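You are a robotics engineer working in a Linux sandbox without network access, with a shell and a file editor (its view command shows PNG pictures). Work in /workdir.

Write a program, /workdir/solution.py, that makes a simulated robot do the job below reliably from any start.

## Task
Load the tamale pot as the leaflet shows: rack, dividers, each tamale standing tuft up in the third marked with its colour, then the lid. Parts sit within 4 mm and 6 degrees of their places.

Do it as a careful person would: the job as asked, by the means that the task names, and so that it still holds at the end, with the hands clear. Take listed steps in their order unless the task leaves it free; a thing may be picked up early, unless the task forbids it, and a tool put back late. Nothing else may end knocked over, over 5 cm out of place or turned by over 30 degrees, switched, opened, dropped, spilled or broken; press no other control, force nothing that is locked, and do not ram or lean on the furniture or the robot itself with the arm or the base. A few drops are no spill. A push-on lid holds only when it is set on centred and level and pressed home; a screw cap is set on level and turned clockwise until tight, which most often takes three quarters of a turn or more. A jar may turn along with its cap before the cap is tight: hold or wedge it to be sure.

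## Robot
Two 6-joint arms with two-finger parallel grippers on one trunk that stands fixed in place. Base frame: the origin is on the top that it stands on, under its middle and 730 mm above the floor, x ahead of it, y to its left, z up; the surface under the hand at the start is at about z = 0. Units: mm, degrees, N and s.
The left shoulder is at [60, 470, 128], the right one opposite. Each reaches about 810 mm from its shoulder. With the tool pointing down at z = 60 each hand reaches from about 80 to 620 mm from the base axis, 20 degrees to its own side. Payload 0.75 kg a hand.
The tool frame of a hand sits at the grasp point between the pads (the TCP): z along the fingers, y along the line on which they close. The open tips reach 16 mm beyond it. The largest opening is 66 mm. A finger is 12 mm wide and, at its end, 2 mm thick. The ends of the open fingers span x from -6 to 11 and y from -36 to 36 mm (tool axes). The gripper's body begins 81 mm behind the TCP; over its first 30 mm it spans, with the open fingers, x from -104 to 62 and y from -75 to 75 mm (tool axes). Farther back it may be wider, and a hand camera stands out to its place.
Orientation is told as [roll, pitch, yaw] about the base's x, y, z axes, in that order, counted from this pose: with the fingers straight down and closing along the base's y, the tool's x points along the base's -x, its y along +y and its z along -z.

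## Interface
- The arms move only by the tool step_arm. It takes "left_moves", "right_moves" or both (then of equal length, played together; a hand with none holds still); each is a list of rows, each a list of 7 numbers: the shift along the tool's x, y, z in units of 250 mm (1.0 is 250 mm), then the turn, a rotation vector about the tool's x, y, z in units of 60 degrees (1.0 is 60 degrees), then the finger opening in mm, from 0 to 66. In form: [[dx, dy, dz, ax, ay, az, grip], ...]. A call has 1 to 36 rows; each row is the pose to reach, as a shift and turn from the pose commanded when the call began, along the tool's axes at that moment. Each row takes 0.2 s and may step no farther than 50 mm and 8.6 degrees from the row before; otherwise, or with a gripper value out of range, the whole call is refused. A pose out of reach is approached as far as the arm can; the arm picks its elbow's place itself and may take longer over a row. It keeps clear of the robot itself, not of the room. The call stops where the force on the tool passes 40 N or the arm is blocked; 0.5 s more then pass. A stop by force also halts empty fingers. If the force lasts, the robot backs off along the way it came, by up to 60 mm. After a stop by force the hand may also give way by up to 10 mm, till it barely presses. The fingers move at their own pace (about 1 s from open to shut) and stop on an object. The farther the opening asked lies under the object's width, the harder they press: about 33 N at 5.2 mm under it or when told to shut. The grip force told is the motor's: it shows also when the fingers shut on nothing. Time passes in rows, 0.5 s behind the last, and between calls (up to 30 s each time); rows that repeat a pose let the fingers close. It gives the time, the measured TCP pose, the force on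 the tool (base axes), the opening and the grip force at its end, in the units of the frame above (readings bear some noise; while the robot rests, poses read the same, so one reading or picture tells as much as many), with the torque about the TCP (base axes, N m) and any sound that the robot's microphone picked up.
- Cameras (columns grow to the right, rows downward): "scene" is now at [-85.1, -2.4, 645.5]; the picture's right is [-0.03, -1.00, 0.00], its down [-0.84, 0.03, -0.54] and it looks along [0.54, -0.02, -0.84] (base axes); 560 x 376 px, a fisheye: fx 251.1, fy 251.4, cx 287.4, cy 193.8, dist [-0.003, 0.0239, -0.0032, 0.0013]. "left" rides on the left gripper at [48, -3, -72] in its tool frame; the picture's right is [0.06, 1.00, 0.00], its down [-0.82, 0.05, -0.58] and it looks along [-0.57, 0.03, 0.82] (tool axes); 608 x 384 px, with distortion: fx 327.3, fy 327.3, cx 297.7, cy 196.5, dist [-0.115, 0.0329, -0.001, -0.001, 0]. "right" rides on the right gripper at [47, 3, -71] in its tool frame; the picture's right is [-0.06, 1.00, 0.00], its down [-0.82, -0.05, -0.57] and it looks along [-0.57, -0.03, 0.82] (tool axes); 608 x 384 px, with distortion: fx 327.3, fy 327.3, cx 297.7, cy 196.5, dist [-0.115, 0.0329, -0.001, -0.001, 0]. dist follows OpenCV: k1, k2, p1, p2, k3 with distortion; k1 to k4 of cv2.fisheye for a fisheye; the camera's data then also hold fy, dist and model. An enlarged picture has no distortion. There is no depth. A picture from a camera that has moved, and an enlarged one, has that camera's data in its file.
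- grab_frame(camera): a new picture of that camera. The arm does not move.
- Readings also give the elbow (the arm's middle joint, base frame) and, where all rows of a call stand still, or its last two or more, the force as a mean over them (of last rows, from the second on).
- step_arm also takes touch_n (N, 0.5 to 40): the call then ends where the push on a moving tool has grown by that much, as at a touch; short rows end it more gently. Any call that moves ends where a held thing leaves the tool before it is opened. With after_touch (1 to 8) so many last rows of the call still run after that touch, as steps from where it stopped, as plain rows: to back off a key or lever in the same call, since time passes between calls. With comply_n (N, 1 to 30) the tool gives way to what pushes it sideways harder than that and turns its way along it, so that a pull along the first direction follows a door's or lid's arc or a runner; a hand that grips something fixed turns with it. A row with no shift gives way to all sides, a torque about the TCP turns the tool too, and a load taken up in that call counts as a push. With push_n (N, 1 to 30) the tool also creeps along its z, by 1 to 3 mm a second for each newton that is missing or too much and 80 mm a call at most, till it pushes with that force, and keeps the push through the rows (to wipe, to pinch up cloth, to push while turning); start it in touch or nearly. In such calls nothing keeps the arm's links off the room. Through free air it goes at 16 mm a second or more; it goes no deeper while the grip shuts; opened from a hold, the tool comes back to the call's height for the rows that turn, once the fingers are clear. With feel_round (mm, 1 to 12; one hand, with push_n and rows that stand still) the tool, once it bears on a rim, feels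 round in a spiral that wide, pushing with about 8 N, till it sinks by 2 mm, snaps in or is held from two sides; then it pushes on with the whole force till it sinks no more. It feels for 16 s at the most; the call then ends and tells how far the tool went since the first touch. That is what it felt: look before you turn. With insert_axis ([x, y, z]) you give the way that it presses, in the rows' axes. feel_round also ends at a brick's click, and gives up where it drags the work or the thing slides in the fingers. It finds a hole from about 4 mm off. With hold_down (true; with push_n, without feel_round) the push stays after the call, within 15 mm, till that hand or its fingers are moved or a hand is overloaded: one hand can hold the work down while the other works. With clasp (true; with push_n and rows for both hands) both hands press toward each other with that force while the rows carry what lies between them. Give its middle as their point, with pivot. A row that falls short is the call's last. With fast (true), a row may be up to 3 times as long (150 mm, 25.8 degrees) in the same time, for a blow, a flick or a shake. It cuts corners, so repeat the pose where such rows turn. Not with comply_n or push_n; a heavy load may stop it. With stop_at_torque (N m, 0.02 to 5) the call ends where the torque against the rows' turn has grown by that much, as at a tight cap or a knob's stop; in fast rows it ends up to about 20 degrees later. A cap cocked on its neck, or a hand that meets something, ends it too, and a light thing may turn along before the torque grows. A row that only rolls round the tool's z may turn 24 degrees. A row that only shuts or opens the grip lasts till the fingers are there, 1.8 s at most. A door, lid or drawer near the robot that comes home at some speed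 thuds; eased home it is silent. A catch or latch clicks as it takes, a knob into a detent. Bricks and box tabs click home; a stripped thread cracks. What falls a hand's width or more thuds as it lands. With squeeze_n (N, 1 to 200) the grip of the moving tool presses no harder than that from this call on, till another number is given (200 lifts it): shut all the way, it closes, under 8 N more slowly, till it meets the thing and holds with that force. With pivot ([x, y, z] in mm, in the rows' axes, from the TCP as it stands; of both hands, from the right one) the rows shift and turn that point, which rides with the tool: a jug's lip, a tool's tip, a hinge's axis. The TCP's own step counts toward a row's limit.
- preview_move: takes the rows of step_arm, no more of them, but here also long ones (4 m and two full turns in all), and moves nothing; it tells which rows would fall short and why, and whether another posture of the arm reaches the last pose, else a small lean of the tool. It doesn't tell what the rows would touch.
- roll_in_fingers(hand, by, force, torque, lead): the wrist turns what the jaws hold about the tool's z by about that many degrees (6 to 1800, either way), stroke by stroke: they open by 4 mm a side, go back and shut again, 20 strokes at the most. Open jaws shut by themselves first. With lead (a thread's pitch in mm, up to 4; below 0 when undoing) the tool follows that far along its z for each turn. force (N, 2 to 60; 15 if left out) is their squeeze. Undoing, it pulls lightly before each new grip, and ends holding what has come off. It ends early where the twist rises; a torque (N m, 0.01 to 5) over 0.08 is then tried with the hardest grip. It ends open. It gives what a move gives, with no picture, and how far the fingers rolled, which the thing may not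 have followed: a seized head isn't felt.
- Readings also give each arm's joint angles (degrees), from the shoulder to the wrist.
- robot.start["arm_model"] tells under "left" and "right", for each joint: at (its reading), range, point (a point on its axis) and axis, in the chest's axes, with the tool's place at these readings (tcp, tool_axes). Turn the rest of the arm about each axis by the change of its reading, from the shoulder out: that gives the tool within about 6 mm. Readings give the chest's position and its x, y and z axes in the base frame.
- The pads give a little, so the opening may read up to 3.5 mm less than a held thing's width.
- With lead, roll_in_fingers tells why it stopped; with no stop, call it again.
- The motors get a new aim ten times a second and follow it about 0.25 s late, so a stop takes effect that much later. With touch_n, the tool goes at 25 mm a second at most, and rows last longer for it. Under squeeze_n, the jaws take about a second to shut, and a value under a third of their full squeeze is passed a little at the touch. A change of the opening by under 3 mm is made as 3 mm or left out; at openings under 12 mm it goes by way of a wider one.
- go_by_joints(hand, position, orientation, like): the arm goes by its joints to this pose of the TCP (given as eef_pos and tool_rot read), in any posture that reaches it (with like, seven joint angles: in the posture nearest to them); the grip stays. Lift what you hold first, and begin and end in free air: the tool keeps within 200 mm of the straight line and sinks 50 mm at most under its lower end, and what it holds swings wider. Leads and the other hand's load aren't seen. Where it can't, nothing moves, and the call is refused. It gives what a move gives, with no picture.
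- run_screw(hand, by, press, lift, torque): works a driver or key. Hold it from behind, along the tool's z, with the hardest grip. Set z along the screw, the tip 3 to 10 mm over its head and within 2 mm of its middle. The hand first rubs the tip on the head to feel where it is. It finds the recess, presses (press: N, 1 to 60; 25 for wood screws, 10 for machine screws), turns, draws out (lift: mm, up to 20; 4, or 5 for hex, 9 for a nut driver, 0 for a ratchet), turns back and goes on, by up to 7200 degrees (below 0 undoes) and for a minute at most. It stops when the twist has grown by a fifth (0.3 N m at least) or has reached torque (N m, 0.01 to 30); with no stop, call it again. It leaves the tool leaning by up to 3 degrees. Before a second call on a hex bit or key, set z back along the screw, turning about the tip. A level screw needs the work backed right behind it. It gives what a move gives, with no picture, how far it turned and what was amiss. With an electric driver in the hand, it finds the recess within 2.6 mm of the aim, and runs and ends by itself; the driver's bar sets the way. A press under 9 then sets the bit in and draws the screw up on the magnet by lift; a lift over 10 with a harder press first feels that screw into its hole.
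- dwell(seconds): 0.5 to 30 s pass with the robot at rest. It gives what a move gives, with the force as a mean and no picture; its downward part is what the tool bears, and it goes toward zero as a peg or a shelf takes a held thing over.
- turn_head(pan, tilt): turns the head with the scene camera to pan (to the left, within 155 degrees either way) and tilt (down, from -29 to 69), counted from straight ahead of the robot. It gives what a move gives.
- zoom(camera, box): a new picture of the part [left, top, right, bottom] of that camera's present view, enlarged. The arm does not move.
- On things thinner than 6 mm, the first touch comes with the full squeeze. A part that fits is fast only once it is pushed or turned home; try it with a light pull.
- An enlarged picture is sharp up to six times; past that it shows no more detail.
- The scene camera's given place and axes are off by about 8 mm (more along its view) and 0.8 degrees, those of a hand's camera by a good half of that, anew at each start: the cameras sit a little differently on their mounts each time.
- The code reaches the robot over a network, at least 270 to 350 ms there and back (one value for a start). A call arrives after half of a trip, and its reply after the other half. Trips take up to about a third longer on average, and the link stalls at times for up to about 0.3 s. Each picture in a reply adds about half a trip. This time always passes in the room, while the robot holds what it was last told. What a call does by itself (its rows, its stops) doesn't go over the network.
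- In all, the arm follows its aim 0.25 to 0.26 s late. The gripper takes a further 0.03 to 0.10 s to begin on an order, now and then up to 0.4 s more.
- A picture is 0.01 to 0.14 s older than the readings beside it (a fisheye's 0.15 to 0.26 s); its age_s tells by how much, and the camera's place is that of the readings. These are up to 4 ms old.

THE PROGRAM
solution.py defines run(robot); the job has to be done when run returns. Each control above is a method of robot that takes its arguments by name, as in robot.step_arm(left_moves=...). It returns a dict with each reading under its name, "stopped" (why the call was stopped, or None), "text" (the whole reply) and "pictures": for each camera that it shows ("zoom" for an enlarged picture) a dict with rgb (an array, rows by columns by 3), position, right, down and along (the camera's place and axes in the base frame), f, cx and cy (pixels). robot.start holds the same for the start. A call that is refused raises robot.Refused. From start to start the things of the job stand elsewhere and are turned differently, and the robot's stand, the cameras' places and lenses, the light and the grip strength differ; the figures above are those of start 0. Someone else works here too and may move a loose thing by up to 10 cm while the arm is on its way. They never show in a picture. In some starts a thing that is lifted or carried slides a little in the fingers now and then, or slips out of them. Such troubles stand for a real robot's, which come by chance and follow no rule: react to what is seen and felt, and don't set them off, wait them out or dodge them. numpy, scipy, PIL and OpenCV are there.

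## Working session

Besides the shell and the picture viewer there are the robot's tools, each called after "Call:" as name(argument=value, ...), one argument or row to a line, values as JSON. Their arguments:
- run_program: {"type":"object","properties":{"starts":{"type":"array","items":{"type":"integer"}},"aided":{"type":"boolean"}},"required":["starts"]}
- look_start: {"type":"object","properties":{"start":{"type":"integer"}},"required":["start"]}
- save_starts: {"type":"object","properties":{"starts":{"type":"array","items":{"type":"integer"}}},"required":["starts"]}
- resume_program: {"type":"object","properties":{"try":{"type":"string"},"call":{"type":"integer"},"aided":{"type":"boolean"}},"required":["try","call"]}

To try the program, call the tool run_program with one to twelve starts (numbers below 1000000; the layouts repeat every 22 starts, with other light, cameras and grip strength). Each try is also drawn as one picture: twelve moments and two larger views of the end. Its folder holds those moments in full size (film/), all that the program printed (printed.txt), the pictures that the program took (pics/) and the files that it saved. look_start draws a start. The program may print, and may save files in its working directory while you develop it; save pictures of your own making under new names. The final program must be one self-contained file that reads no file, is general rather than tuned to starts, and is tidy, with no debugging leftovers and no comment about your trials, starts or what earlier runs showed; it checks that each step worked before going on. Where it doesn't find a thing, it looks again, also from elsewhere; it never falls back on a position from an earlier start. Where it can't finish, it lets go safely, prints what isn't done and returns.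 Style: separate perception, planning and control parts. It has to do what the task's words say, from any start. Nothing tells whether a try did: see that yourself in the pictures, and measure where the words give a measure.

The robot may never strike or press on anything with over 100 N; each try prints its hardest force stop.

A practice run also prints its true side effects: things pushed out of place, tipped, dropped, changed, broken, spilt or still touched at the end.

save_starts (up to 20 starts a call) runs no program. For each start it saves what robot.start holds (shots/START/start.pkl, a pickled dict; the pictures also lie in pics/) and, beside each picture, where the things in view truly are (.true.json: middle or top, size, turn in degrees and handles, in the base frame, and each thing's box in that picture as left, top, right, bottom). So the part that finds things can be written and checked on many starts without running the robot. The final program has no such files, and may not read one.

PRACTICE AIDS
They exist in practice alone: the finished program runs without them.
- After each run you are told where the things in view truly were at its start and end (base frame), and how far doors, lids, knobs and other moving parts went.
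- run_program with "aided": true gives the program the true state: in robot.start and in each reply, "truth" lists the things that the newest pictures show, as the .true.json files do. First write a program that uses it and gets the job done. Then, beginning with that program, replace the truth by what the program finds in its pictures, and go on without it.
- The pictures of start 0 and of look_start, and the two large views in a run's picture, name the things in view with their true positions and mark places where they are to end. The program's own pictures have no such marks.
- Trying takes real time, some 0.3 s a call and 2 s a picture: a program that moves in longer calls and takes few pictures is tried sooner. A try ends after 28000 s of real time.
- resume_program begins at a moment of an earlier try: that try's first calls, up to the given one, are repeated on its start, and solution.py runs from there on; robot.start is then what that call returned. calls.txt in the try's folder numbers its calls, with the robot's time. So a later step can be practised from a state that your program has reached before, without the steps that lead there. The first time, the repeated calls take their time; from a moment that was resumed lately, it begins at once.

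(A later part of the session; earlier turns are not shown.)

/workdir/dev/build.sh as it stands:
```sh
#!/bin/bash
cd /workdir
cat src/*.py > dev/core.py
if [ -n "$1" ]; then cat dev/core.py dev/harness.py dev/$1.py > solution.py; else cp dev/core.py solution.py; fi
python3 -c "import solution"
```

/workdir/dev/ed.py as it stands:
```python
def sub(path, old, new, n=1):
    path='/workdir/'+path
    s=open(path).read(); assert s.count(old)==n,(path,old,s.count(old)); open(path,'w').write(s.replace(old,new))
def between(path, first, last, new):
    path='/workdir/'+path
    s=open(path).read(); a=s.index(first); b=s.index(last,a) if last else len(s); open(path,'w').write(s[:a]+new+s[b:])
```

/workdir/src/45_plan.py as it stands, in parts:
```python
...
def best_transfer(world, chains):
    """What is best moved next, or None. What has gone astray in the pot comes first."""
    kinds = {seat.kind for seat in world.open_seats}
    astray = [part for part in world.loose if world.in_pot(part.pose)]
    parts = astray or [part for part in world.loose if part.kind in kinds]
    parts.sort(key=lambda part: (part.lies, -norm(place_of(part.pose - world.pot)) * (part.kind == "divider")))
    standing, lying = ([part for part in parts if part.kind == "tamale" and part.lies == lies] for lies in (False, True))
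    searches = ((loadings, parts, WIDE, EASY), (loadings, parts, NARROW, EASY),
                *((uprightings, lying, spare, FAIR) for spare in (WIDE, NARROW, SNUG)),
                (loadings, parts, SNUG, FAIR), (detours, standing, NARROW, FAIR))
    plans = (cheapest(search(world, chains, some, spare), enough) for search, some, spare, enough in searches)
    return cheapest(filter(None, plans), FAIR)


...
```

```bash
cd /workdir; python3 - <<'E'
import sys; sys.path.insert(0,'dev')
from ed import sub
sub('src/45_plan.py','''    standing, lying = ([part for part in parts if part.kind == "tamale" and part.lies == lies] for lies in (False, True))
''','''    lying = [part for part in parts if part.lies]
    standing = [part for part in parts if part.kind == "tamale" and not part.lies]
''',1)
E
dev/build.sh none; cd dev; export OMP_NUM_THREADS=1; ls /tmp/cals_.pkl; (timeout 550 python3 p1.py q 0 1 3 7 15 22 26 30 35 37 > /tmp/a.txt 2>&1 &) ; timeout 550 python3 p2.py q 0 14 > /tmp/b.txt 2>&1; sleep 5; cat /tmp/a.txt /tmp/b.txt
```

```text
/tmp/cals_.pkl
0 green tamale right PULL cost 12.6 lean  60 roll 20 op 30 [ 126. -336.   20.] 2.2 -> [  80. -297.   20.] 11.4 52  25.5 0.1
0 done 17 moves 45s worst 12.6 failed 0
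1 pink tamale  right lay cost 7.4 lean  90 roll 0 op 63 [ 549. -340.   19.] 9.0 -> [ 315. -303.   28.] 9.5 40 59/8 7.3 0.2
1 green tamale right PULL cost 8.2 lean  50 roll 10 op 45 [ 202. -423.   19.] 3.6 -> [ 302. -423.   19.] 10.4 70  7.5 0.1
1 done 19 moves 28s worst 8.7 failed 0
3 green tamale right lay cost 7.5 lean 100 roll 0 op 63 [129. -56.  19.] 8.3 -> [ 313. -215.   28.] 8.8 44 39 9.4 0.2
3 done 16 moves 21s worst 8.7 failed 0
7 pink tamale  left  lay cost 7.4 lean  90 roll 0 op 63 [132.  72.  19.] 9.0 -> [313. 215.  28.] 9.5 71 42 9.1 0.1
7 done 17 moves 21s worst 8.7 failed 0
15 pink tamale  right PULL cost 9.3 lean  70 roll 20 op 45 [ 207. -428.   19.] 3.0 -> [ 301. -394.   19.] 10.7 52  7.6 0.1
15 done 19 moves 39s worst 9.3 failed 1
22 green tamale right PULL cost 8.5 lean  60 roll 10 op 45 [ 126. -336.   20.] 2.8 -> [  80. -297.   20.] 11.4 68  8.8 0.2
22 done 17 moves 19s worst 8.8 failed 0
26 done 15 moves 12s worst 8.8 failed 0
30 red tamale   right lay cost 7.3 lean  90 roll 0 op 63 [ 529. -420.   20.] 10.0 -> [ 333. -235.   28.] 9.5 47 54 6.8 0.1
30 done 17 moves 22s worst 8.6 failed 0
35 red tamale   right lay cost 7.2 lean  90 roll 0 op 63 [ 543. -352.   19.] 9.0 -> [ 290. -330.   28.] 9.5 46 51 7.3 0.1
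35 green tamale right lay cost 9.9 lean 100 roll 10 op 63 [ 230. -416.   19.] 2.7 -> [ 333. -255.   28.] 8.8 42 8/36 7.7 0.1
35 done 18 moves 25s worst 9.9 failed 0
37 pink tamale  right PULL cost 9.1 lean  80 roll 20 op 45 [ 207. -428.   19.] 3.5 -> [ 301. -394.   19.] 11.2 36  7.6 0.1
37 done 19 moves 21s worst 9.1 failed 0
0 green tamale right lay cost 7.3 lean  90 roll 0 op 63 L [ 502. -478.   20.] 9.5 -> [ 290. -260.   29.] 
0 done 17 moves 19s slowest 7 worst 8.6 failed 0 lying 2
1 done 15 moves 14s slowest 3 worst 8.6 failed 0 lying 1
2 green tamale left  lay cost 9.8 lean 105 roll 10 op 63 L [78. 24. 20.] 3.0 -> [210. 200.  29.] 
2 done 17 moves 28s slowest 9 worst 9.8 failed 0 lying 2
3 red tamale   right lay cost 7.3 lean  95 roll 0 op 63 L [ 81. -71.  20.] 9.1 -> [ 270. -240.   29.] 
3 done 17 moves 19s slowest 10 worst 8.7 failed 0 lying 2
4 done 15 moves 11s slowest 2 worst 8.6 failed 0 lying 1
5 green tamale right PULL cost 10.6 lean  50 roll 20 op 35 L [  79. -337.   20.] 4.3 -> [   2. -273.   20.] 
5 done 16 moves 36s slowest 24 worst 10.6 failed 0 lying 1
6 done 14 moves 12s slowest 2 worst 8.7 failed 0 lying 0
7 done 14 moves 14s slowest 3 worst 8.8 failed 0 lying 0
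8 done 14 moves 11s slowest 2 worst 8.7 failed 0 lying 0
9 pink tamale  left  lay cost 7.4 lean  95 roll 0 op 63 L [78. 69. 20.] 9.1 -> [270. 240.  29.] 
9 done 18 moves 21s slowest 9 worst 8.9 failed 0 lying 3
10 done 15 moves 14s slowest 3 worst 8.7 failed 0 lying 1
11 pink tamale  right lay cost 7.3 lean  95 roll 0 op 63 L [ 72. -97.  20.] 9.1 -> [ 250. -240.   29.] 
11 done 18 moves 22s slowest 10 worst 8.9 failed 0 lying 3
12 done 15 moves 10s slowest 1 worst 7.8 failed 0 lying 1
13 pink tamale  right lay cost 7.3 lean  90 roll 0 op 63 L [ 595. -397.   20.] 9.5 -> [ 290. -260.   29.] 
13 done 16 moves 17s slowest 7 worst 8.6 failed 0 lying 1
```

```bash
cd /workdir; cat dev/build.sh; cat dev/judge.py; ls runs | tail -15; awk 'length>120' solution.py | head
```

```text
#!/bin/bash
cd /workdir
cat src/*.py > dev/core.py
if [ -n "$1" ]; then cat dev/core.py dev/harness.py dev/$1.py > solution.py; else cp dev/core.py solution.py; fi
python3 -c "import solution"
import sys, glob, pickle, numpy as np
sys.path.insert(0, '/workdir/dev')
from core import *
np.set_printoptions(suppress=True, linewidth=200, precision=1)
allerr = []
for pre in sys.argv[1:]:
  for d in sorted(glob.glob('/workdir/runs/%s*' % pre)):
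    try: L = pickle.load(open(d + '/log.pkl', 'rb'))
    except Exception: continue
    V = [v for v in L['views'] if v['truth']]
    if not V: continue
    ex = [f for f in L['fits'] if f['caller'] == 'examine' and f['kind'] == 'tamale']
    if not ex: continue
    last = ex[-1]; T = {}
    for i in last['views']:
        for t in L['views'][i]['truth']: T[(t['name'], tuple(t['centre']))] = t
    T = list(T.values())
    pots = [t for v in V for t in v['truth'] if t['name'] == 'tamale pot' and v['n'] <= last['n']]
    p = pots[-1]; P = upright([*p['centre'][:2], 9], p['yaw'] + 90)
    seats = leaflet_seats(dict(pink=180, red=60, green=-60))
    errs = []
    for s in seats[1:-1]:
        c = apply(P @ s.pose, [0, 0, 50])
        C = [t for t in T if t['name'] == s.name]
        if not C: errs.append(np.nan); continue
        t = min(C, key=lambda t: norm(c - t['centre']))
        errs.append(norm((c - t['centre'])[:2]))
    lid = [t for t in V[-1]['truth'] if 'lid' in t['name'] and 'pot' in t['name']]
    allerr.append(errs)
    print(d[-11:], 'pot', p['centre'][:2], p['yaw'], np.array(errs), 'lid', lid and np.array(lid[0]['centre']) - [*p['centre'][:2], 166])
a = np.array(allerr)[:, 3:].ravel(); print(np.nanpercentile(a, [50, 90, 97, 100]))
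025_start88
025_start89
025_start91
025_start95
025_start96
026_start100
026_start101
026_start102
026_start103
026_start104
026_start105
026_start106
026_start107
026_start108
026_start109
        self._r = robot; self.start = robot.start; self.Refused = robot.Refused; self.truth = []; self.n = 0; self.clock = 0; self.last = robot.start
                    q = dict(p); ok, q['rgb'] = cv2.imencode('.jpg', p['rgb'][..., ::-1], [cv2.IMWRITE_JPEG_QUALITY, 95, cv2.IMWRITE_JPEG_SAMPLING_FACTOR, cv2.IMWRITE_JPEG_SAMPLING_FACTOR_444])
                    LOG['views'].append(dict(n=self.n, camera=kw.get('camera'), kind=k, pic=q, truth=r.get('truth'), width={h: self.last[h + '_grip_width'] for h in ('left', 'right')}))
                if any(w in line for w in ('sound', 'heard', 'microphone', 'short')): dbg('   [call %d: %s]' % (self.n, line[:200]))
    yaw = '' if part.kind in ('tamale', 'lid') else ' dyaw %.1f' % wrap(yaw_of(Q) - t['yaw'] - (90 if part.kind == 'rack' else 0), 120 if part.kind == 'rack' else 180)
    _out = open('debug.txt', 'w'); spy = Spy(robot); LOG['start'] = {k: v for k, v in robot.start.items() if k != 'pictures'}
    def hand(self, view, arm, *a): LOG['views'][view.index]['hidden'] = cv2.imencode('.png', view.hidden)[1]; LOG['views'][view.index]['tool'] = arm.pose
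        if sys._getframe(1).f_code.co_name != 'sight_pot': dbg(at(), '  pot v%d %d %.2f' % (views[0].index, f.support, f.share), to_step(inv(J[0].calibration.pot) @ f.pose)[[0, 1, 5]])
        LOG['fits'].append(dict(n=spy.n, views=[v.index for v in views], kind=part.kind, colour=part.colour, guess=guess, spread=spread, rough=rough, pose=f.pose, ok=pose is not None, share=f.share, support=f.support,
                                pot=J[0].calibration.pot, caller=caller, screens=[(s.pose.astype(np.float32), s.low, s.high, s.halves, s.outer, s.inner) for s in screens]))
```

Call:
run_program(
  starts=[101,103,110,111,113,114,117,118],
  aided=true,
)

```text
start 101: the program ran to its end; ended at 1011 s after 636 calls; force stops 0; side effects: none; picture: runs/027_start101/film.png
truly, at the start (base frame, mm): steaming rack middle [249.0, 213.0, 63.0], turned -90.0 degrees; divider middle [447.0, -170.0, 58.0], turned 0.0 degrees; divider middle [447.0, -240.0, 58.0], turned 0.0 degrees; divider middle [447.0, -310.0, 58.0], turned 0.0 degrees; green tamale middle [229.0, -466.0, 19.0], turned 179.0 degrees; green tamale middle [297.0, -235.0, 59.0], turned 140.0 degrees; green tamale middle [79.0, -161.0, 50.0], turned -41.0 degrees; red tamale middle [178.0, -98.0, 59.0], turned 101.0 degrees; red tamale middle [476.0, -114.0, 59.0], turned 60.0 degrees; red tamale middle [593.0, -350.0, 19.0], turned 92.0 degrees; pink tamale middle [87.0, 49.0, 50.0], turned -63.0 degrees; pink tamale middle [293.0, -319.0, 59.0], turned 144.0 degrees; pink tamale middle [432.0, -366.0, 59.0], turned -59.0 degrees; tamale pot lid middle [420.0, 290.0, 31.0], turned -90.0 degrees; milk fudge middle [230.0, 701.0, 9.0], turned 176.0 degrees; tamale pot middle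 [332.0, -2.0, 80.0], turned -90.0 degrees
truly, at the end (base frame, mm): tamale pot lid middle [332.0, -2.0, 166.0], turned -120.0 degrees; milk fudge middle [230.0, 701.0, 9.0], turned 176.0 degrees; coconut bar middle [90.0, 691.0, 9.0], turned -175.0 degrees; pink gift box right inner wall middle [120.0, 768.0, 1.0], turned to 0.0 degrees (shut 90.0, open 0.0); pink gift box right lid wing middle [280.0, 839.0, 1.0], turned to 0.0 degrees (shut 90.0, open 0.0); pink gift box right back ear middle [198.0, 829.0, 1.0], turned to 0.0 degrees (shut 90.0, open 0.0)
truly, parts that move: pink gift box right inner wall turns from 90 (shut) to 0 (open) degrees: 0 at the start, 0 to 0 on the way, 0 at the end; pink gift box right lid wing turns from 90 (shut) to 0 (open) degrees: 0 at the start, 0 to 0 on the way, 0 at the end; pink gift box right back ear turns from 90 (shut) to 0 (open) degrees: 0 at the start, 0 to 0 on the way, 0 at the end
Done: the pot is loaded and the lid is on.

start 103: the program ran to its end; ended at 1103 s after 660 calls; force stops 0; side effects: none; picture: runs/027_start103/film.png
truly, at the start (base frame, mm): steaming rack middle [249.0, 213.0, 63.0], turned -90.0 degrees; divider middle [447.0, -170.0, 58.0], turned 0.0 degrees; divider middle [447.0, -240.0, 58.0], turned 0.0 degrees; divider middle [447.0, -310.0, 58.0], turned 0.0 degrees; green tamale middle [262.0, -268.0, 59.0], turned 159.0 degrees; green tamale middle [197.0, -77.0, 59.0], turned 136.0 degrees; green tamale middle [71.0, -136.0, 20.0], turned 90.0 degrees; red tamale middle [174.0, -240.0, 59.0], turned 13.0 degrees; red tamale middle [466.0, 90.0, 59.0], turned -77.0 degrees; red tamale middle [274.0, -476.0, 20.0], turned 0.0 degrees;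 pink tamale middle [174.0, -324.0, 59.0], turned 164.0 degrees; pink tamale middle [203.0, -478.0, 19.0], turned -5.0 degrees; pink tamale middle [376.0, -476.0, 19.0], turned -176.0 degrees; tamale pot lid middle [420.0, 290.0, 31.0], turned -90.0 degrees; milk fudge middle [230.0, 701.0, 9.0], turned 176.0 degrees; tamale pot middle [332.0, -2.0, 80.0], turned -90.0 degrees
truly, at the end (base frame, mm): tamale pot lid middle [333.0, -1.0, 166.0], turned -121.0 degrees; milk fudge middle [230.0, 701.0, 9.0], turned 176.0 degrees; coconut bar middle [90.0, 691.0, 9.0], turned -175.0 degrees; pink gift box right inner wall middle [120.0, 768.0, 1.0], turned to 0.0 degrees (shut 90.0, open 0.0); pink gift box right lid wing middle [280.0, 839.0, 1.0], turned to 0.0 degrees (shut 90.0, open 0.0); pink gift box right back ear middle [198.0, 829.0, 1.0], turned to 0.0 degrees (shut 90.0, open 0.0); pink gift box right wall top middle [120.0, 796.0, 1.0], turned to 0.0 degrees (shut 90.0, open 0.0)
truly, parts that move: pink gift box right inner wall turns from 90 (shut) to 0 (open) degrees: 0 at the start, 0 to 0 on the way, 0 at the end; pink gift box right lid wing turns from 90 (shut) to 0 (open) degrees: 0 at the start, 0 to 0 on the way, 0 at the end; pink gift box right back ear turns from 90 (shut) to 0 (open) degrees: 0 at the start, 0 to 0 on the way, 0 at the end; pink gift box right wall top turns from 90 (shut) to 0 (open) degrees: 0 at the start, 0 to 0 on the way, 0 at the end
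Done: the pot is loaded and the lid is on.

start 110: the program ran to its end; ended at 851 s after 539 calls; force stops 0; side effects: none; picture: runs/027_start110/film.png
truly, at the start (base frame, mm): steaming rack middle [200.0, 234.0, 61.0], turned -173.0 degrees; divider middle [447.0, -170.0, 58.0], turned 0.0 degrees; divider middle [447.0, -240.0, 58.0], turned 0.0 degrees; divider middle [447.0, -310.0, 58.0], turned 0.0 degrees; green tamale middle [313.0, -466.0, 19.0], turned -179.0 degrees; green tamale middle [76.0, -336.0, 20.0], turned 90.0 degrees; green tamale middle [309.0, -312.0, 59.0], turned -20.0 degrees; red tamale middle [122.0, -119.0, 50.0], turned -177.0 degrees; red tamale middle [477.0, -85.0, 59.0], turned 92.0 degrees; red tamale middle [474.0, -378.0, 59.0], turned 99.0 degrees; pink tamale middle [61.0, -251.0, 50.0], turned 36.0 degrees; pink tamale middle [263.0, -248.0, 59.0], turned -169.0 degrees; pink tamale middle [342.0, -242.0, 59.0], turned -74.0 degrees; tamale pot lid middle [485.0, 336.0, 31.0], turned 13.0 degrees; milk fudge middle [230.0, 701.0, 9.0], turned 176.0 degrees; tamale pot middle [332.0, -2.0, 80.0], turned -90.0 degrees
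truly, at the end (base frame, mm): tamale pot lid middle [331.0, -1.0, 166.0], turned -29.0 degrees; milk fudge middle [230.0, 701.0, 9.0], turned 176.0 degrees; coconut bar middle [90.0, 691.0, 9.0], turned -175.0 degrees; pink gift box right inner wall middle [120.0, 768.0, 1.0], turned to 0.0 degrees (shut 90.0, open 0.0); pink gift box right lid wing middle [280.0, 839.0, 1.0], turned to 0.0 degrees (shut 90.0, open 0.0); pink gift box right back ear middle [198.0, 829.0, 1.0], turned to 0.0 degrees (shut 90.0, open 0.0)
truly, parts that move: pink gift box right inner wall turns from 90 (shut) to 0 (open) degrees: 0 at the start, 0 to 0 on the way, 0 at the end; pink gift box right lid wing turns from 90 (shut) to 0 (open) degrees: 0 at the start, 0 to 0 on the way, 0 at the end; pink gift box right back ear turns from 90 (shut) to 0 (open) degrees: 0 at the start, 0 to 0 on the way, 0 at the end
Done: the pot is loaded and the lid is on.

start 111: the program ran to its end; ended at 915 s after 579 calls; force stops 0; side effects: none; picture: runs/027_start111/film.png
truly, at the start (base frame, mm): steaming rack middle [249.0, 213.0, 63.0], turned -90.0 degrees; divider middle [447.0, -170.0, 58.0], turned 0.0 degrees; divider middle [447.0, -240.0, 58.0], turned 0.0 degrees; divider middle [447.0, -310.0, 58.0], turned 0.0 degrees; green tamale middle [193.0, 55.0, 59.0], turned 25.0 degrees; green tamale middle [85.0, -97.0, 20.0], turned -89.0 degrees; green tamale middle [202.0, -473.0, 19.0], turned 0.0 degrees; red tamale middle [271.0, -179.0, 59.0], turned -20.0 degrees; red tamale middle [484.0, 81.0, 59.0], turned -4.0 degrees; red tamale middle [440.0, -376.0, 59.0], turned -53.0 degrees; pink tamale middle [64.0, -185.0, 50.0], turned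 -97.0 degrees; pink tamale middle [257.0, -335.0, 59.0], turned 145.0 degrees; pink tamale middle [599.0, -337.0, 19.0], turned 94.0 degrees; tamale pot lid middle [420.0, 290.0, 31.0], turned -90.0 degrees; milk fudge middle [230.0, 701.0, 9.0], turned 176.0 degrees; coconut bar middle [90.0, 691.0, 9.0], turned -175.0 degrees
truly, at the end (base frame, mm): tamale pot lid middle [334.0, -3.0, 166.0], turned -121.0 degrees; milk fudge middle [230.0, 701.0, 9.0], turned 176.0 degrees; coconut bar middle [90.0, 691.0, 9.0], turned -175.0 degrees; pink gift box right inner wall middle [120.0, 768.0, 1.0], turned to 0.0 degrees (shut 90.0, open 0.0); pink gift box right lid wing middle [280.0, 839.0, 1.0], turned to 0.0 degrees (shut 90.0, open 0.0); pink gift box right back ear middle [198.0, 829.0, 1.0], turned to 0.0 degrees (shut 90.0, open 0.0)
truly, parts that move: pink gift box right inner wall turns from 90 (shut) to 0 (open) degrees: 0 at the start, 0 to 0 on the way, 0 at the end; pink gift box right lid wing turns from 90 (shut) to 0 (open) degrees: 0 at the start, 0 to 0 on the way, 0 at the end; pink gift box right back ear turns from 90 (shut) to 0 (open) degrees: 0 at the start, 0 to 0 on the way, 0 at the end
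Done: the pot is loaded and the lid is on.

start 113: the program ran to its end; ended at 788 s after 535 calls; force stops 0; side effects: none; picture: runs/027_start113/film.png
truly, at the start (base frame, mm): steaming rack middle [198.0, 280.0, 61.0], turned 177.0 degrees; divider middle [447.0, -170.0, 58.0], turned 0.0 degrees; divider middle [447.0, -240.0, 58.0], turned 0.0 degrees; divider middle [447.0, -310.0, 58.0], turned 0.0 degrees; green tamale middle [79.0, -55.0, 19.0], turned 89.0 degrees; green tamale middle [160.0, 45.0, 59.0], turned -142.0 degrees; green tamale middle [81.0, -162.0, 50.0], turned -66.0 degrees; red tamale middle [249.0, -376.0, 59.0], turned 91.0 degrees; red tamale middle [478.0, -118.0, 59.0], turned -14.0 degrees; red tamale middle [359.0, -252.0, 59.0], turned -100.0 degrees; pink tamale middle [176.0, -256.0, 59.0], turned 154.0 degrees; pink tamale middle [260.0, -263.0, 59.0], turned -62.0 degrees; pink tamale middle [458.0, -372.0, 59.0], turned -180.0 degrees; tamale pot lid middle [498.0, 351.0, 31.0], turned 0.0 degrees; milk fudge middle [230.0, 701.0, 9.0], turned 176.0 degrees; coconut bar middle [90.0, 691.0, 9.0], turned -175.0 degrees
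truly, at the end (base frame, mm): tamale pot lid middle [332.0, -1.0, 166.0], turned -50.0 degrees; milk fudge middle [230.0, 701.0, 9.0], turned 176.0 degrees; coconut bar middle [90.0, 691.0, 9.0], turned -175.0 degrees; pink gift box right inner wall middle [120.0, 768.0, 1.0], turned to 0.0 degrees (shut 90.0, open 0.0); pink gift box right lid wing middle [280.0, 839.0, 1.0], turned to 0.0 degrees (shut 90.0, open 0.0); pink gift box right back ear middle [198.0, 829.0, 1.0], turned to 0.0 degrees (shut 90.0, open 0.0)
truly, parts that move: pink gift box right inner wall turns from 90 (shut) to 0 (open) degrees: 0 at the start, 0 to 0 on the way, 0 at the end; pink gift box right lid wing turns from 90 (shut) to 0 (open) degrees: 0 at the start, 0 to 0 on the way, 0 at the end; pink gift box right back ear turns from 90 (shut) to 0 (open) degrees: 0 at the start, 0 to 0 on the way, 0 at the end
Done: the pot is loaded and the lid is on.

start 114: the program ran to its end; ended at 793 s after 496 calls; force stops 0; side effects: none; picture: runs/027_start114/film.png
truly, at the start (base frame, mm): steaming rack middle [198.0, 292.0, 61.0], turned -78.0 degrees; divider middle [447.0, -170.0, 58.0], turned 0.0 degrees; divider middle [447.0, -240.0, 58.0], turned 0.0 degrees; divider middle [447.0, -310.0, 58.0], turned 0.0 degrees; green tamale middle [205.0, -118.0, 59.0], turned -3.0 degrees; green tamale middle [202.0, -378.0, 59.0], turned 139.0 degrees; green tamale middle [266.0, -218.0, 59.0], turned 35.0 degrees; red tamale middle [127.0, 35.0, 50.0], turned -12.0 degrees; red tamale middle [342.0, -172.0, 59.0], turned 98.0 degrees; red tamale middle [347.0, -366.0, 59.0], turned -30.0 degrees; pink tamale middle [163.0, -286.0, 59.0],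 turned -88.0 degrees; pink tamale middle [84.0, -191.0, 19.0], turned -92.0 degrees; pink tamale middle [315.0, -288.0, 59.0], turned -34.0 degrees; tamale pot lid middle [420.0, 290.0, 31.0], turned -90.0 degrees; milk fudge middle [230.0, 701.0, 9.0], turned 176.0 degrees; coconut bar middle [90.0, 691.0, 9.0], turned -175.0 degrees
truly, at the end (base frame, mm): tamale pot lid middle [334.0, -2.0, 166.0], turned -120.0 degrees; milk fudge middle [230.0, 701.0, 9.0], turned 176.0 degrees; coconut bar middle [90.0, 691.0, 9.0], turned -175.0 degrees; pink gift box right inner wall middle [120.0, 768.0, 1.0], turned to 0.0 degrees (shut 90.0, open 0.0); pink gift box right lid wing middle [280.0, 839.0, 1.0], turned to 0.0 degrees (shut 90.0, open 0.0); pink gift box right back ear middle [198.0, 829.0, 1.0], turned to 0.0 degrees (shut 90.0, open 0.0)
truly, parts that move: pink gift box right inner wall turns from 90 (shut) to 0 (open) degrees: 0 at the start, 0 to 0 on the way, 0 at the end; pink gift box right lid wing turns from 90 (shut) to 0 (open) degrees: 0 at the start, 0 to 0 on the way, 0 at the end; pink gift box right back ear turns from 90 (shut) to 0 (open) degrees: 0 at the start, 0 to 0 on the way, 0 at the end
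Done: the pot is loaded and the lid is on.

start 117: the program ran to its end; ended at 859 s after 490 calls; force stops 0; side effects: none; picture: runs/027_start117/film.png
truly, at the start (base frame, mm): steaming rack middle [249.0, 213.0, 63.0], turned -90.0 degrees; divider middle [447.0, -170.0, 58.0], turned 0.0 degrees; divider middle [447.0, -240.0, 58.0], turned 0.0 degrees; divider middle [447.0, -310.0, 58.0], turned 0.0 degrees; green tamale middle [118.0, -203.0, 50.0], turned 110.0 degrees; green tamale middle [189.0, -120.0, 59.0], turned 58.0 degrees; green tamale middle [118.0, -307.0, 50.0], turned -89.0 degrees; red tamale middle [265.0, -468.0, 20.0], turned 180.0 degrees; red tamale middle [350.0, -196.0, 59.0], turned -160.0 degrees; red tamale middle [443.0, -375.0, 59.0], turned -148.0 degrees; pink tamale middle [66.0, -77.0, 50.0], turned 46.0 degrees; pink tamale middle [82.0, 70.0, 19.0], turned -88.0 degrees; pink tamale middle [318.0, -292.0, 59.0], turned -10.0 degrees; tamale pot lid middle [492.0, 359.0, 31.0], turned 71.0 degrees; milk fudge middle [230.0, 701.0, 9.0], turned 176.0 degrees
truly, at the end (base frame, mm): steaming rack middle [332.0, -1.0, 67.0], turned -90.0 degrees; divider middle [379.0, -129.0, 35.0], turned 22.0 degrees; divider middle [308.0, 40.0, 88.0], turned 120.0 degrees; green tamale middle [118.0, -203.0, 50.0], turned 110.0 degrees; green tamale middle [189.0, -120.0, 59.0], turned 58.0 degrees; green tamale middle [118.0, -307.0, 50.0], turned -89.0 degrees; red tamale middle [265.0, -468.0, 20.0], turned 180.0 degrees; red tamale middle [350.0, -197.0, 59.0], turned -159.0 degrees; red tamale middle [443.0, -375.0, 59.0], turned -148.0 degrees; pink tamale middle [66.0, -77.0, 50.0],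 turned 46.0 degrees; pink tamale middle [82.0, 70.0, 19.0], turned -88.0 degrees; pink tamale middle [318.0, -292.0, 59.0], turned -10.0 degrees; tamale pot lid middle [492.0, 359.0, 31.0], turned 71.0 degrees; milk fudge middle [230.0, 701.0, 9.0], turned 176.0 degrees; coconut bar middle [90.0, 691.0, 9.0], turned -175.0 degrees; pink gift box right inner wall middle [120.0, 768.0, 1.0], turned to 0.0 degrees (shut 90.0, open 0.0)
truly, parts that move: pink gift box right inner wall turns from 90 (shut) to 0 (open) degrees: 0 at the start, 0 to 0 on the way, 0 at the end
Setback: the divider has slipped
Setback: the divider is not where it was
Setback: no divider is within reach
Setback: no divider is within reach
Setback: no divider is within reach
Not done, not in place: divider, pink tamale, pink tamale, pink tamale, red tamale, red tamale, red tamale, green tamale, green tamale, green tamale, lid

start 118: the program ran to its end; ended at 793 s after 532 calls; force stops 0; side effects: none; picture: runs/027_start118/film.png
truly, at the start (base frame, mm): steaming rack middle [165.0, 263.0, 61.0], turned 162.0 degrees; divider middle [447.0, -170.0, 58.0], turned 0.0 degrees; divider middle [447.0, -240.0, 58.0], turned 0.0 degrees; divider middle [447.0, -310.0, 58.0], turned 0.0 degrees; green tamale middle [190.0, -122.0, 59.0], turned 119.0 degrees; green tamale middle [33.0, -204.0, 50.0], turned 174.0 degrees; green tamale middle [262.0, -473.0, 19.0], turned 5.0 degrees; red tamale middle [273.0, -242.0, 59.0], turned -52.0 degrees; red tamale middle [342.0, -172.0, 59.0], turned 98.0 degrees; red tamale middle [528.0, -470.0, 20.0], turned 179.0 degrees; pink tamale middle [172.0, -319.0, 59.0], turned -103.0 degrees; pink tamale middle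 [193.0, -252.0, 59.0], turned -55.0 degrees; pink tamale middle [342.0, -242.0, 59.0], turned -74.0 degrees; tamale pot lid middle [420.0, 290.0, 31.0], turned -90.0 degrees; milk fudge middle [230.0, 701.0, 9.0], turned 176.0 degrees; tamale pot middle [332.0, -2.0, 80.0], turned -90.0 degrees
truly, at the end (base frame, mm): tamale pot lid middle [333.0, -2.0, 166.0], turned -120.0 degrees; milk fudge middle [230.0, 701.0, 9.0], turned 176.0 degrees; coconut bar middle [90.0, 691.0, 9.0], turned -175.0 degrees; pink gift box right inner wall middle [120.0, 768.0, 1.0], turned to 0.0 degrees (shut 90.0, open 0.0); pink gift box right lid wing middle [280.0, 839.0, 1.0], turned to 0.0 degrees (shut 90.0, open 0.0)
truly, parts that move: pink gift box right inner wall turns from 90 (shut) to 0 (open) degrees: 0 at the start, 0 to 0 on the way, 0 at the end; pink gift box right lid wing turns from 90 (shut) to 0 (open) degrees: 0 at the start, 0 to 0 on the way, 0 at the end
Done: the pot is loaded and the lid is on.
```

```bash
cd /workdir; python3 dev/judge.py 027; grep -n -i -E "setback|slip|thud|sound" runs/027_start117/debug.txt | head -30; tail -60 runs/027_start117/debug.txt
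```

```text
27_start101 pot [332.0, -2.0] -90.0 [1.4 1.7 0.9 1.4 1.  1.9 1.3 0.7 1.  0.9 1.9 1. ] lid [0. 0. 0.]
27_start103 pot [332.0, -1.0] -90.0 [1.  1.7 0.6 0.1 2.  1.2 1.3 0.5 2.3 0.5 1.5 1. ] lid [1. 0. 0.]
27_start110 pot [332.0, -2.0] -90.0 [2.  0.6 0.6 1.  0.1 1.2 1.5 0.9 0.2 0.5 0.7 1. ] lid [-1.  1.  0.]
27_start111 pot [332.0, -2.0] -90.0 [0.  1.7 0.6 2.  0.1 0.6 1.5 1.8 2.4 1.6 1.8 2.3] lid [ 2. -1.  0.]
27_start113 pot [332.0, -1.0] -90.0 [2.8 1.4 0.6 3.2 0.1 2.4 1.5 1.4 1.6 1.5 2.3 1.2] lid [0. 0. 0.]
27_start114 pot [332.0, -2.0] -90.0 [1.  0.6 1.7 3.  3.1 0.4 3.3 0.8 1.  0.8 2.4 2. ] lid [2. 0. 0.]
27_start118 pot [332.0, -2.0] -90.0 [2.  1.4 1.7 2.2 2.  2.8 1.3 0.9 1.  1.7 2.3 1. ] lid [1. 0. 0.]
[1.3 2.4 3.1 3.3]
113:#175 272s !! Setback: the divider has slipped
151:#260 428s !! Setback: the divider is not where it was
182:#336 569s !! Setback: no divider is within reach
212:#411 711s !! Setback: no divider is within reach
244:#488 852s !! Setback: no divider is within reach
#349 593s   fit30 examine divider 69 0.83 x1 d [-2.4 -0.7  1.7 -2.  -0.5 -0.4] true [379.  -1.  88.] err [-2.3 -1.3  0.2] tilt 2.1/0 dyaw -0.6
#349 593s   fit31 examine divider 62 0.74 x1 d [-0.5 -0.   0.5 -0.9  1.6  0.8] true [308.  40.  88.] err [ 1.  -1.1 -1. ] tilt 1.9/0 dyaw 0.5
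#349 593s   fit32 examine divider NONE 53 0.35 x10 d [-0.5  0.8 88.3  1.7 -1.1  3.6] true [379.  -1.  88.] err [-69.7 -40.9  86.8] tilt 2.0/0 dyaw 63.3
#349 593s INSPECTED xxx........... []
#351 600s     travel right [ 300. -560.  340.] miss [-0.5  0.5  0.8] w 0.0
#364 600s   fit33 confirm lid 89 0.90 x1 d [ 8.6  5.   1.4  0.3 -0.4 -0. ] true [492. 359.  31.] err [-3.  -1.6  0.9] tilt 0.5/0
#366 618s     travel right [ 374. -114.  225.] miss [-0.1  0.1 -0.9] w 0.0
#369 623s     travel right [ 448. -157.  225.] miss [ 0.4  0.2 -1.1] w 0.0
#372 630s     travel right [ 300. -560.  340.] miss [-0.5 -0.5 -0.1] w 0.0
#374 634s     travel left [368. 121. 225.] miss [ 0.8 -1.6  0.7] w 11.3
#377 639s     travel left [447. 167. 225.] miss [ 0.1 -0.  -0.5] w 11.3
#380 646s     travel left [300. 560. 340.] miss [-0.5  0.4 -0. ] w 11.3
#382 649s     travel right [ 401. -340.  225.] miss [ 0.9  0.7 -0.6] w 0.0
#385 655s     travel right [ 445. -413.  225.] miss [-0.2 -0.2 -1. ] w 0.0
#388 660s     travel right [ 300. -560.  340.] miss [-0.6  0.3 -0.2] w 0.0
#390 664s     travel left [395. 340. 225.] miss [-1.2 -0.2 -0.4] w 11.3
#393 669s     travel left [442. 418. 225.] miss [0.6 0.4 0.1] w 11.3
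#396 674s     travel left [300. 560. 340.] miss [-0.2  0.4  0.4] w 11.3
#398 680s     travel right [  99. -394.  225.] miss [-0.7 -0.6 -0.1] w 0.0
#401 689s     travel right [ 172. -438.  225.] miss [-0.2 -0.6 -0.1] w 0.0
#404 695s     travel right [ 300. -560.  340.] miss [-0.5 -0.4 -0.1] w 0.0
#406 701s     travel left [ 93. 396. 225.] miss [-0.   0.6 -0.4] w 11.3
#410 711s     travel left [171. 444. 225.] miss [-0.9  0.1  0.4] w 11.3
#411 711s SURVEY lid [489 357  32]; pink tamale [ 317 -292   59]; red tamale [ 443 -375   59]; red tamale [ 349 -197   59]; green tamale [ 188 -120   59]; green tamale [ 118 -203   50]; red tamale [ 264 -467   20] lies; pink tamale [81 70 19] lies; green tamale [ 117 -307   50]; pink tamale [ 66 -77  50] MISSING {'divider'}
#411 711s !! Setback: no divider is within reach
#413 717s     travel left [300. 560. 340.] miss [1.1 0.9 0.5] w 11.3
#415 717s   pot v163 150 0.94 [ 0.   0.6 -0.2]
#417 725s     travel right [335. -24. 225.] miss [-0.6  2.4 -1.1] w 0.0
#420 730s     travel right [303. -49. 225.] miss [ 1.4  0.  -1. ] w 0.0
#423 734s     travel right [311.  -8. 225.] miss [ 0.7 -0.8 -1.2] w 0.0
#424 734s   fit34 examine divider 61 0.73 x1 d [-1.8 -0.5  0.7 -1.9 -1.1 -0.4] true [379.  -1.  88.] err [-1.8 -1.1 -0.8] tilt 2.2/0 dyaw -0.6
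#424 734s   fit35 examine divider 64 0.76 x1 d [ 1.1  0.1  1.5 -0.5 -0.9  0.8] true [308.  40.  88.] err [ 0.   0.3 -0. ] tilt 1.1/0 dyaw 0.5
#424 734s   fit36 examine divider NONE 58 0.43 x10 d [-3.6  0.9 13.7  1.6  5.4 -0.3] true [379.  -1.  88.] err [-68.  -38.4  12.2] tilt 5.7/0 dyaw 59.5
#424 734s INSPECTED xxx........... []
#426 742s     travel right [ 300. -560.  340.] miss [-0.   0.5  0.7] w 0.0
#439 742s   fit37 confirm lid 90 0.91 x1 d [ 8.3  2.8  1.5  0.3 -0.4 -0. ] true [492. 359.  31.] err [-3.2 -1.8  1.1] tilt 0.5/0
#440 742s   fit38 confirm divider NONE 0 0.00 x1 d [0. 0. 0. 0. 0. 0.] true [ 379. -129.   35.] err [-2.1 33.4 23. ] tilt 0.0/60 dyaw -22.0
#441 742s   fit39 confirm divider NONE 21 0.40 x1 d [-2.3  0.2 -0.   0.8 -0.  -1. ] true [ 379. -129.   35.] err [-34.4 -20.5  23. ] tilt 0.8/60 dyaw -23.0
#443 760s     travel right [ 374. -114.  225.] miss [-0.7  0.3 -0.4] w 0.0
#446 765s     travel right [ 448. -157.  225.] miss [-0.2 -0.4 -0.8] w 0.0
#449 772s     travel right [ 300. -560.  340.] miss [-0.4 -0.3  0.9] w 0.0
#451 776s     travel left [368. 121. 225.] miss [ 0.6 -0.8  1. ] w 11.3
#454 781s     travel left [447. 167. 225.] miss [-0.4  0.1 -0.4] w 11.3
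#457 788s     travel left [300. 560. 340.] miss [-0.  -0.2 -0.5] w 11.3
#459 791s     travel right [ 401. -340.  225.] miss [ 0.2  0.2 -0.4] w 0.0
#462 797s     travel right [ 445. -413.  225.] miss [-0.1 -0.8 -0.9] w 0.0
#465 802s     travel right [ 300. -560.  340.] miss [-1.3  0.2  0.7] w 0.0
#467 806s     travel left [395. 340. 225.] miss [ 0.  -0.1 -1.1] w 11.3
#470 811s     travel left [442. 418. 225.] miss [ 0.2  0.4 -0.2] w 11.3
#473 816s     travel left [300. 560. 340.] miss [-0.3 -0.2  0.3] w 11.3
#475 822s     travel right [  99. -394.  225.] miss [ 0.2 -0.1  0.1] w 0.0
#478 831s     travel right [ 172. -438.  225.] miss [-0.1 -0.7 -0.3] w 0.0
#481 837s     travel right [ 300. -560.  340.] miss [ 0.5 -0.3 -0.5] w 0.0
#483 843s     travel left [ 93. 396. 225.] miss [-1.2  0.2 -0. ] w 11.3
#487 852s     travel left [171. 444. 225.] miss [-0.7  0.4  0.4] w 11.3
#488 852s SURVEY lid [489 357  32]; pink tamale [ 317 -292   59]; red tamale [ 443 -375   59]; red tamale [ 349 -197   59]; green tamale [ 188 -120   59]; green tamale [ 118 -203   50]; red tamale [ 264 -467   20] lies; green tamale [ 117 -307   50]; pink tamale [81 70 19] lies; pink tamale [ 65 -77  50] MISSING {'divider'}
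#488 852s !! Setback: no divider is within reach
#490 859s     travel left [300. 560. 340.] miss [0.9 0.8 0.2] w 11.3
#490 859s !! Not done, not in place: divider, pink tamale, pink tamale, pink tamale, red tamale, red tamale, red tamale, green tamale, green tamale, green tamale, lid
#490 859s end
```

View /workdir/runs/027_start117/film.png

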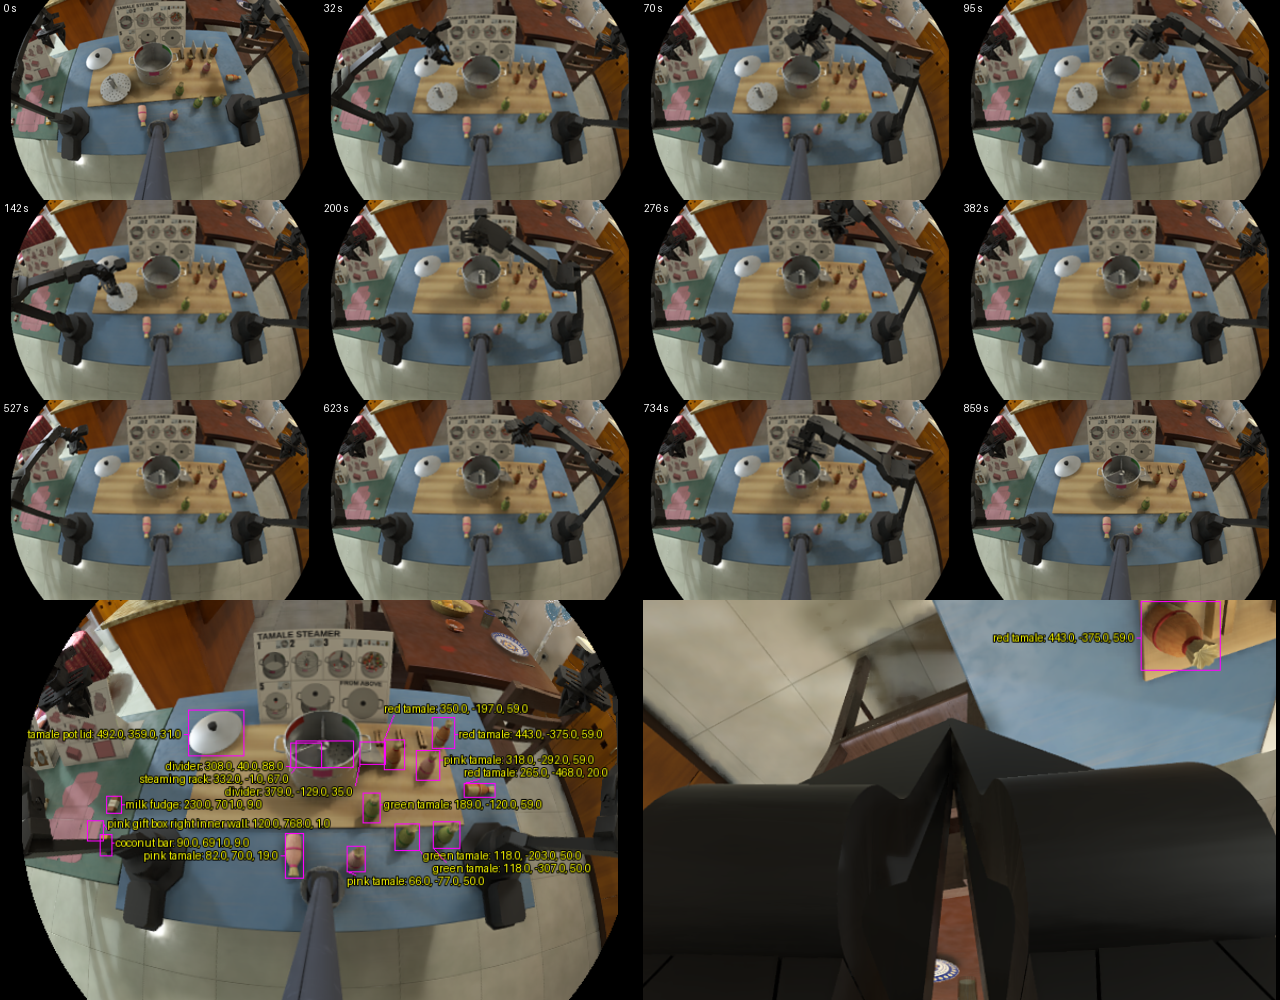

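```bash
cd /workdir; sed -n 85,152p runs/027_start117/debug.txt | cut -c1-220; sed -n 160,180p runs/027_start117/calls.txt | cut -c1-250; grep -c . runs/027_start117/calls.txt; grep -l "divider has slipped" runs/*/printed.txt runs/*/debug.txt 2>/dev/null; grep -h -o "Setback: the [a-z ]* has slipped" runs/0{1,2}*/printed.txt | sort | uniq -c
```

```text
#144 226s   grip 0 {'squeeze_n': 30} width 0.9 force 27.8
#145 228s     straight z 139 miss [-0.7 -0.4 -0.2] [ 0.   0.1 -0.1] w 0.9 F [-0.3 -0.5 -3.9]
#147 234s     travel right [305.  51. 261.] miss [ 0.4 -0.4 -2.5] w 0.9
#149 234s   fit15 measure_load2 divider 50 0.85 x1 d [ 1.6  0.5  0.6 -0.  -0.5  0.4] true [309.  39. 212.] err [-1.6  0.1  1.1] tilt 0.3/1 dyaw 0.2
#151 238s     travel right [306.  50. 260.] miss [ 1.1 -1.2  2.9] w 0.9
#152 239s     straight z 256 miss [-0.1  0.4 -2.8] [-0.4 -0.2  0.1] w 0.9 F [ 9.3 11.7  5. ]
#153 239s   slid? False v60 3 1.00 true [312.  36. 206.] err [-2.2  0.1  1.7] tilt 0.4/1 dyaw 0.0
#154 241s     straight z 236 miss [ 0.8  0.  -2.2] [-0.1  0.2 -0. ] w 0.9 F [ 8.7 11.   2.5]
#155 241s   slid? False v61 3 1.00 true [312.  36. 187.] err [-1.5 -0.   1.3] tilt 0.2/1 dyaw -0.0
#156 243s     straight z 222 miss [ 0.6 -0.4 -1.2] [-0.   0.1 -0.2] w 0.9 F [ 9.4 10.3  3. ]
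#157 243s   slid? False v62 3 1.00 true [311.  38. 174.] err [-2.2  0.1  1.3] tilt 0.1/1 dyaw -0.2
#158 245s     straight z 206 miss [-0.3  0.5 -0.9] [-0.1  0.2 -0. ] w 0.9 F [ 7.5 10.5  1.9]
#159 245s   slid? False v63 3 1.00 true [309.  39. 158.] err [-1.1  0.   1.7] tilt 0.3/1 dyaw -0.0
#160 248s     straight z 130 miss [-1.7  1.6  4.3] [ 0.2 -0.1  0. ] w 0.9 F [ 1.3 -1.3  7.8]
#161 249s   grip 10 {} width 9.8 force 0.2
#162 251s     straight z 154 miss [0.4 0.4 0.4] [ 0.1 -0.2 -0. ] w 9.8 F [ 0.2  1.6 -3.4]
#163 253s     straight z 189 miss [ 2.8 -1.7  0.9] [ 0.3 -0.  -0.3] w 25.9 F [ 0.4 -0.1 -3.9]
#164 253s   fit16 check divider 18 1.00 x1 d [ 0.  -1.   0.   0.3 -0.  -0.4] true [308.  40.  88.] err [ 1.2 -0.9 -1.5] tilt 0.3/0 dyaw -0.4
#164 253s TAKE divider right  cost 3.5 lean 5 [ 447. -169.    9.] -> [309. -39.  38.]
#166 259s     travel right [ 441. -163.  173.] miss [-0.3 -0.8 -2.9] w 25.9
#167 259s   pot v65 148 0.93 [-0.2  0.4 -0.2]
#168 259s   fit17 take divider 17 1.00 x1 d [-0.  -0.6  0.   0.  -0.  -0. ] true [ 447. -170.   58.] err [-1.4 -1.   0.1] tilt 1.9/2 dyaw -0.0
#169 262s     straight z 131 miss [-0.   0.9  0.7] [ 0.1 -0.1  0.1] w 25.9 F [0.8 0.5 2.1]
#170 262s   fit18 take divider 12 0.71 x1 d [ 0.   1.1 -0.  -0.1 -0.  -1.5] true [ 447. -170.   58.] err [-1.4  0.2  0. ] tilt 2.0/2 dyaw -1.5
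#171 264s     straight z 103 miss [-0.   0.3  0.4] [-0.  -0.1  0.4] w 25.9 F [-0.2  0.9  2.2]
#172 266s   grip 0 {'squeeze_n': 30} width 1.0 force 28.2
#173 268s     straight z 138 miss [-0.7  0.6 -0.2] [ 0.2  0.3 -0.3] w 0.9 F [ 0.7  1.  -3.2]
   [call 175 stopped: stopped in row 6 (right hand): the held thing left the tool; the commanded pose is now the measured one]
#175 272s !! Setback: the divider has slipped
#177 276s     straight z 307 miss [ 0.5  0.2 -2.8] [-0.3  0.2  0.2] w 0.0 F [-6.2 -5.8 -6.4]
#179 281s     travel right [ 300. -560.  340.] miss [0.4 0.1 0.6] w 0.0
#181 281s   pot v69 154 0.96 [ 0.1  0.5 -0.2]
#183 289s     travel right [335. -24. 225.] miss [ 0.8  1.7 -0.7] w 0.0
#186 294s     travel right [303. -49. 225.] miss [ 0.6  0.4 -0.7] w 0.0
#189 298s     travel right [311.  -8. 225.] miss [ 0.9 -0.3 -0.5] w 0.0
#190 298s   fit19 examine divider 63 0.73 x1 d [-2.2 -0.5  0.9 -1.8 -0.5 -0.3] true [379.  -1.  88.] err [-2.2 -1.1 -0.7] tilt 1.9/0 dyaw -0.5
#190 298s   fit20 examine divider 80 0.68 x10 d [-0.8  4.2 98.2 -4.7  1.  -0.9] true [308.  40.  88.] err [-2.5 -3.4 96.7] tilt 4.8/0 dyaw -1.1
#190 298s   fit21 examine divider NONE 49 0.38 x10 d [-1.6  1.5 18.6  2.9  1.3 -0.8] true [379.  -1.  88.] err [-68.5 -40.4  17.1] tilt 3.2/0 dyaw 59.0
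#190 298s INSPECTED xx............ ['divider']
#193 308s     travel right [ 300. -560.  340.] miss [-0.1  1.5  1.3] w 0.0
#206 308s   fit22 confirm lid 89 0.90 x1 d [ 8.6  5.   1.4  0.3 -0.4 -0. ] true [492. 359.  31.] err [-2.9 -1.6  0.9] tilt 0.5/0
#207 308s   fit23 confirm divider NONE 0 0.00 x1 d [ 0. -0.  0.  0.  0.  0.] true [ 379. -129.   35.] err [-12.1  33.4  23. ] tilt 0.0/60 dyaw -22.0
#209 326s     travel right [ 374. -114.  225.] miss [-0.5  0.1 -0.4] w 0.0
#212 331s     travel right [ 448. -157.  225.] miss [ 0.3  0.1 -0.3] w 0.0
#215 338s     travel right [ 300. -560.  340.] miss [-0.3 -0.1 -0.5] w 0.0
#217 342s     travel left [368. 121. 225.] miss [ 0.8 -1.1  0.5] w 56.4
#220 347s     travel left [447. 167. 225.] miss [-0.2  0.4 -1.1] w 56.4
#223 354s     travel left [300. 560. 340.] miss [ 0.2 -0.5 -0.7] w 56.4
#225 357s     travel right [ 401. -340.  225.] miss [-0.2  0.1 -0.4] w 0.0
#228 362s     travel right [ 445. -413.  225.] miss [ 0.1 -0.5 -0.3] w 0.0
#231 368s     travel right [ 300. -560.  340.] miss [-0.5  0.  -0. ] w 0.0
#233 372s     travel left [395. 340. 225.] miss [ 0.  -0.5 -0.4] w 56.4
#236 377s     travel left [442. 418. 225.] miss [ 0.3  0.4 -0. ] w 56.4
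#239 382s     travel left [300. 560. 340.] miss [-0.3 -0.3  0.8] w 56.4
#241 388s     travel right [  99. -394.  225.] miss [-0.3 -0.3  0.3] w 0.0
#244 396s     travel right [ 172. -438.  225.] miss [-0.9 -0.6 -0.4] w 0.0
#247 403s     travel right [ 300. -560.  340.] miss [-0.1 -0.8 -0.8] w 0.0
#249 409s     travel left [ 93. 396. 225.] miss [-0.6  0.3 -0.4] w 56.4
#253 418s     travel left [171. 444. 225.] miss [-0.9  0.4  0.1] w 56.4
#254 418s SURVEY divider [306  37 185]; lid [489 357  32]; pink tamale [ 317 -292   59]; red tamale [ 443 -375   59]; red tamale [ 349 -197   59]; green tamale [ 188 -120   59]; green tamale [ 118 -203   50]; green tamal
#254 418s TAKE divider left  cost 5.9 lean 20 [311.  41. 136.] -> [310.  43.  37.]
#256 424s     travel left [291.  50. 295.] miss [-0.1 -0.3  0.3] w 11.3
#257 424s   pot v99 152 0.95 [ 0.   0.5 -0.2]
#258 424s   fit24 take divider NONE 5 0.56 x5 d [-4.5 -8.7  0.8  0.3  0.2  1.5] true [308.  40.  88.] err [-12.2  -3.7  96.7] tilt 5.0/0 dyaw 0.4
#259 427s   grip 11 {} width 11.3 force 0.1
#260 428s     straight z 295 miss [ 0.2  0.1 -0.5] [0.1 0.  0.1] w 11.3 F [ 3.4 -7.2  2.7]
#260 428s !! Setback: the divider is not where it was
#262 433s     travel left [300. 560. 340.] miss [-0.1 -0.7  0.5] w 11.3
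160 247.9 s step_arm
161 249.4 s step_arm
162 251.4 s step_arm
163 253.0 s step_arm
164 253.3 s grab_frame
165 254.7 s go_by_joints
166 259.4 s step_arm
167 259.7 s zoom
168 260.3 s grab_frame
169 262.3 s step_arm
170 262.7 s grab_frame
171 264.5 s step_arm
172 266.1 s step_arm
173 268.1 s step_arm
174 269.2 s go_by_joints
175 271.6 s step_arm
176 274.5 s dwell
177 276.3 s step_arm
178 277.4 s go_by_joints
179 280.9 s step_arm
180 281.2 s zoom
490
runs/027_start117/printed.txt
runs/027_start117/debug.txt
      1 Setback: the divider has slipped
      1 Setback: the rack has slipped
```

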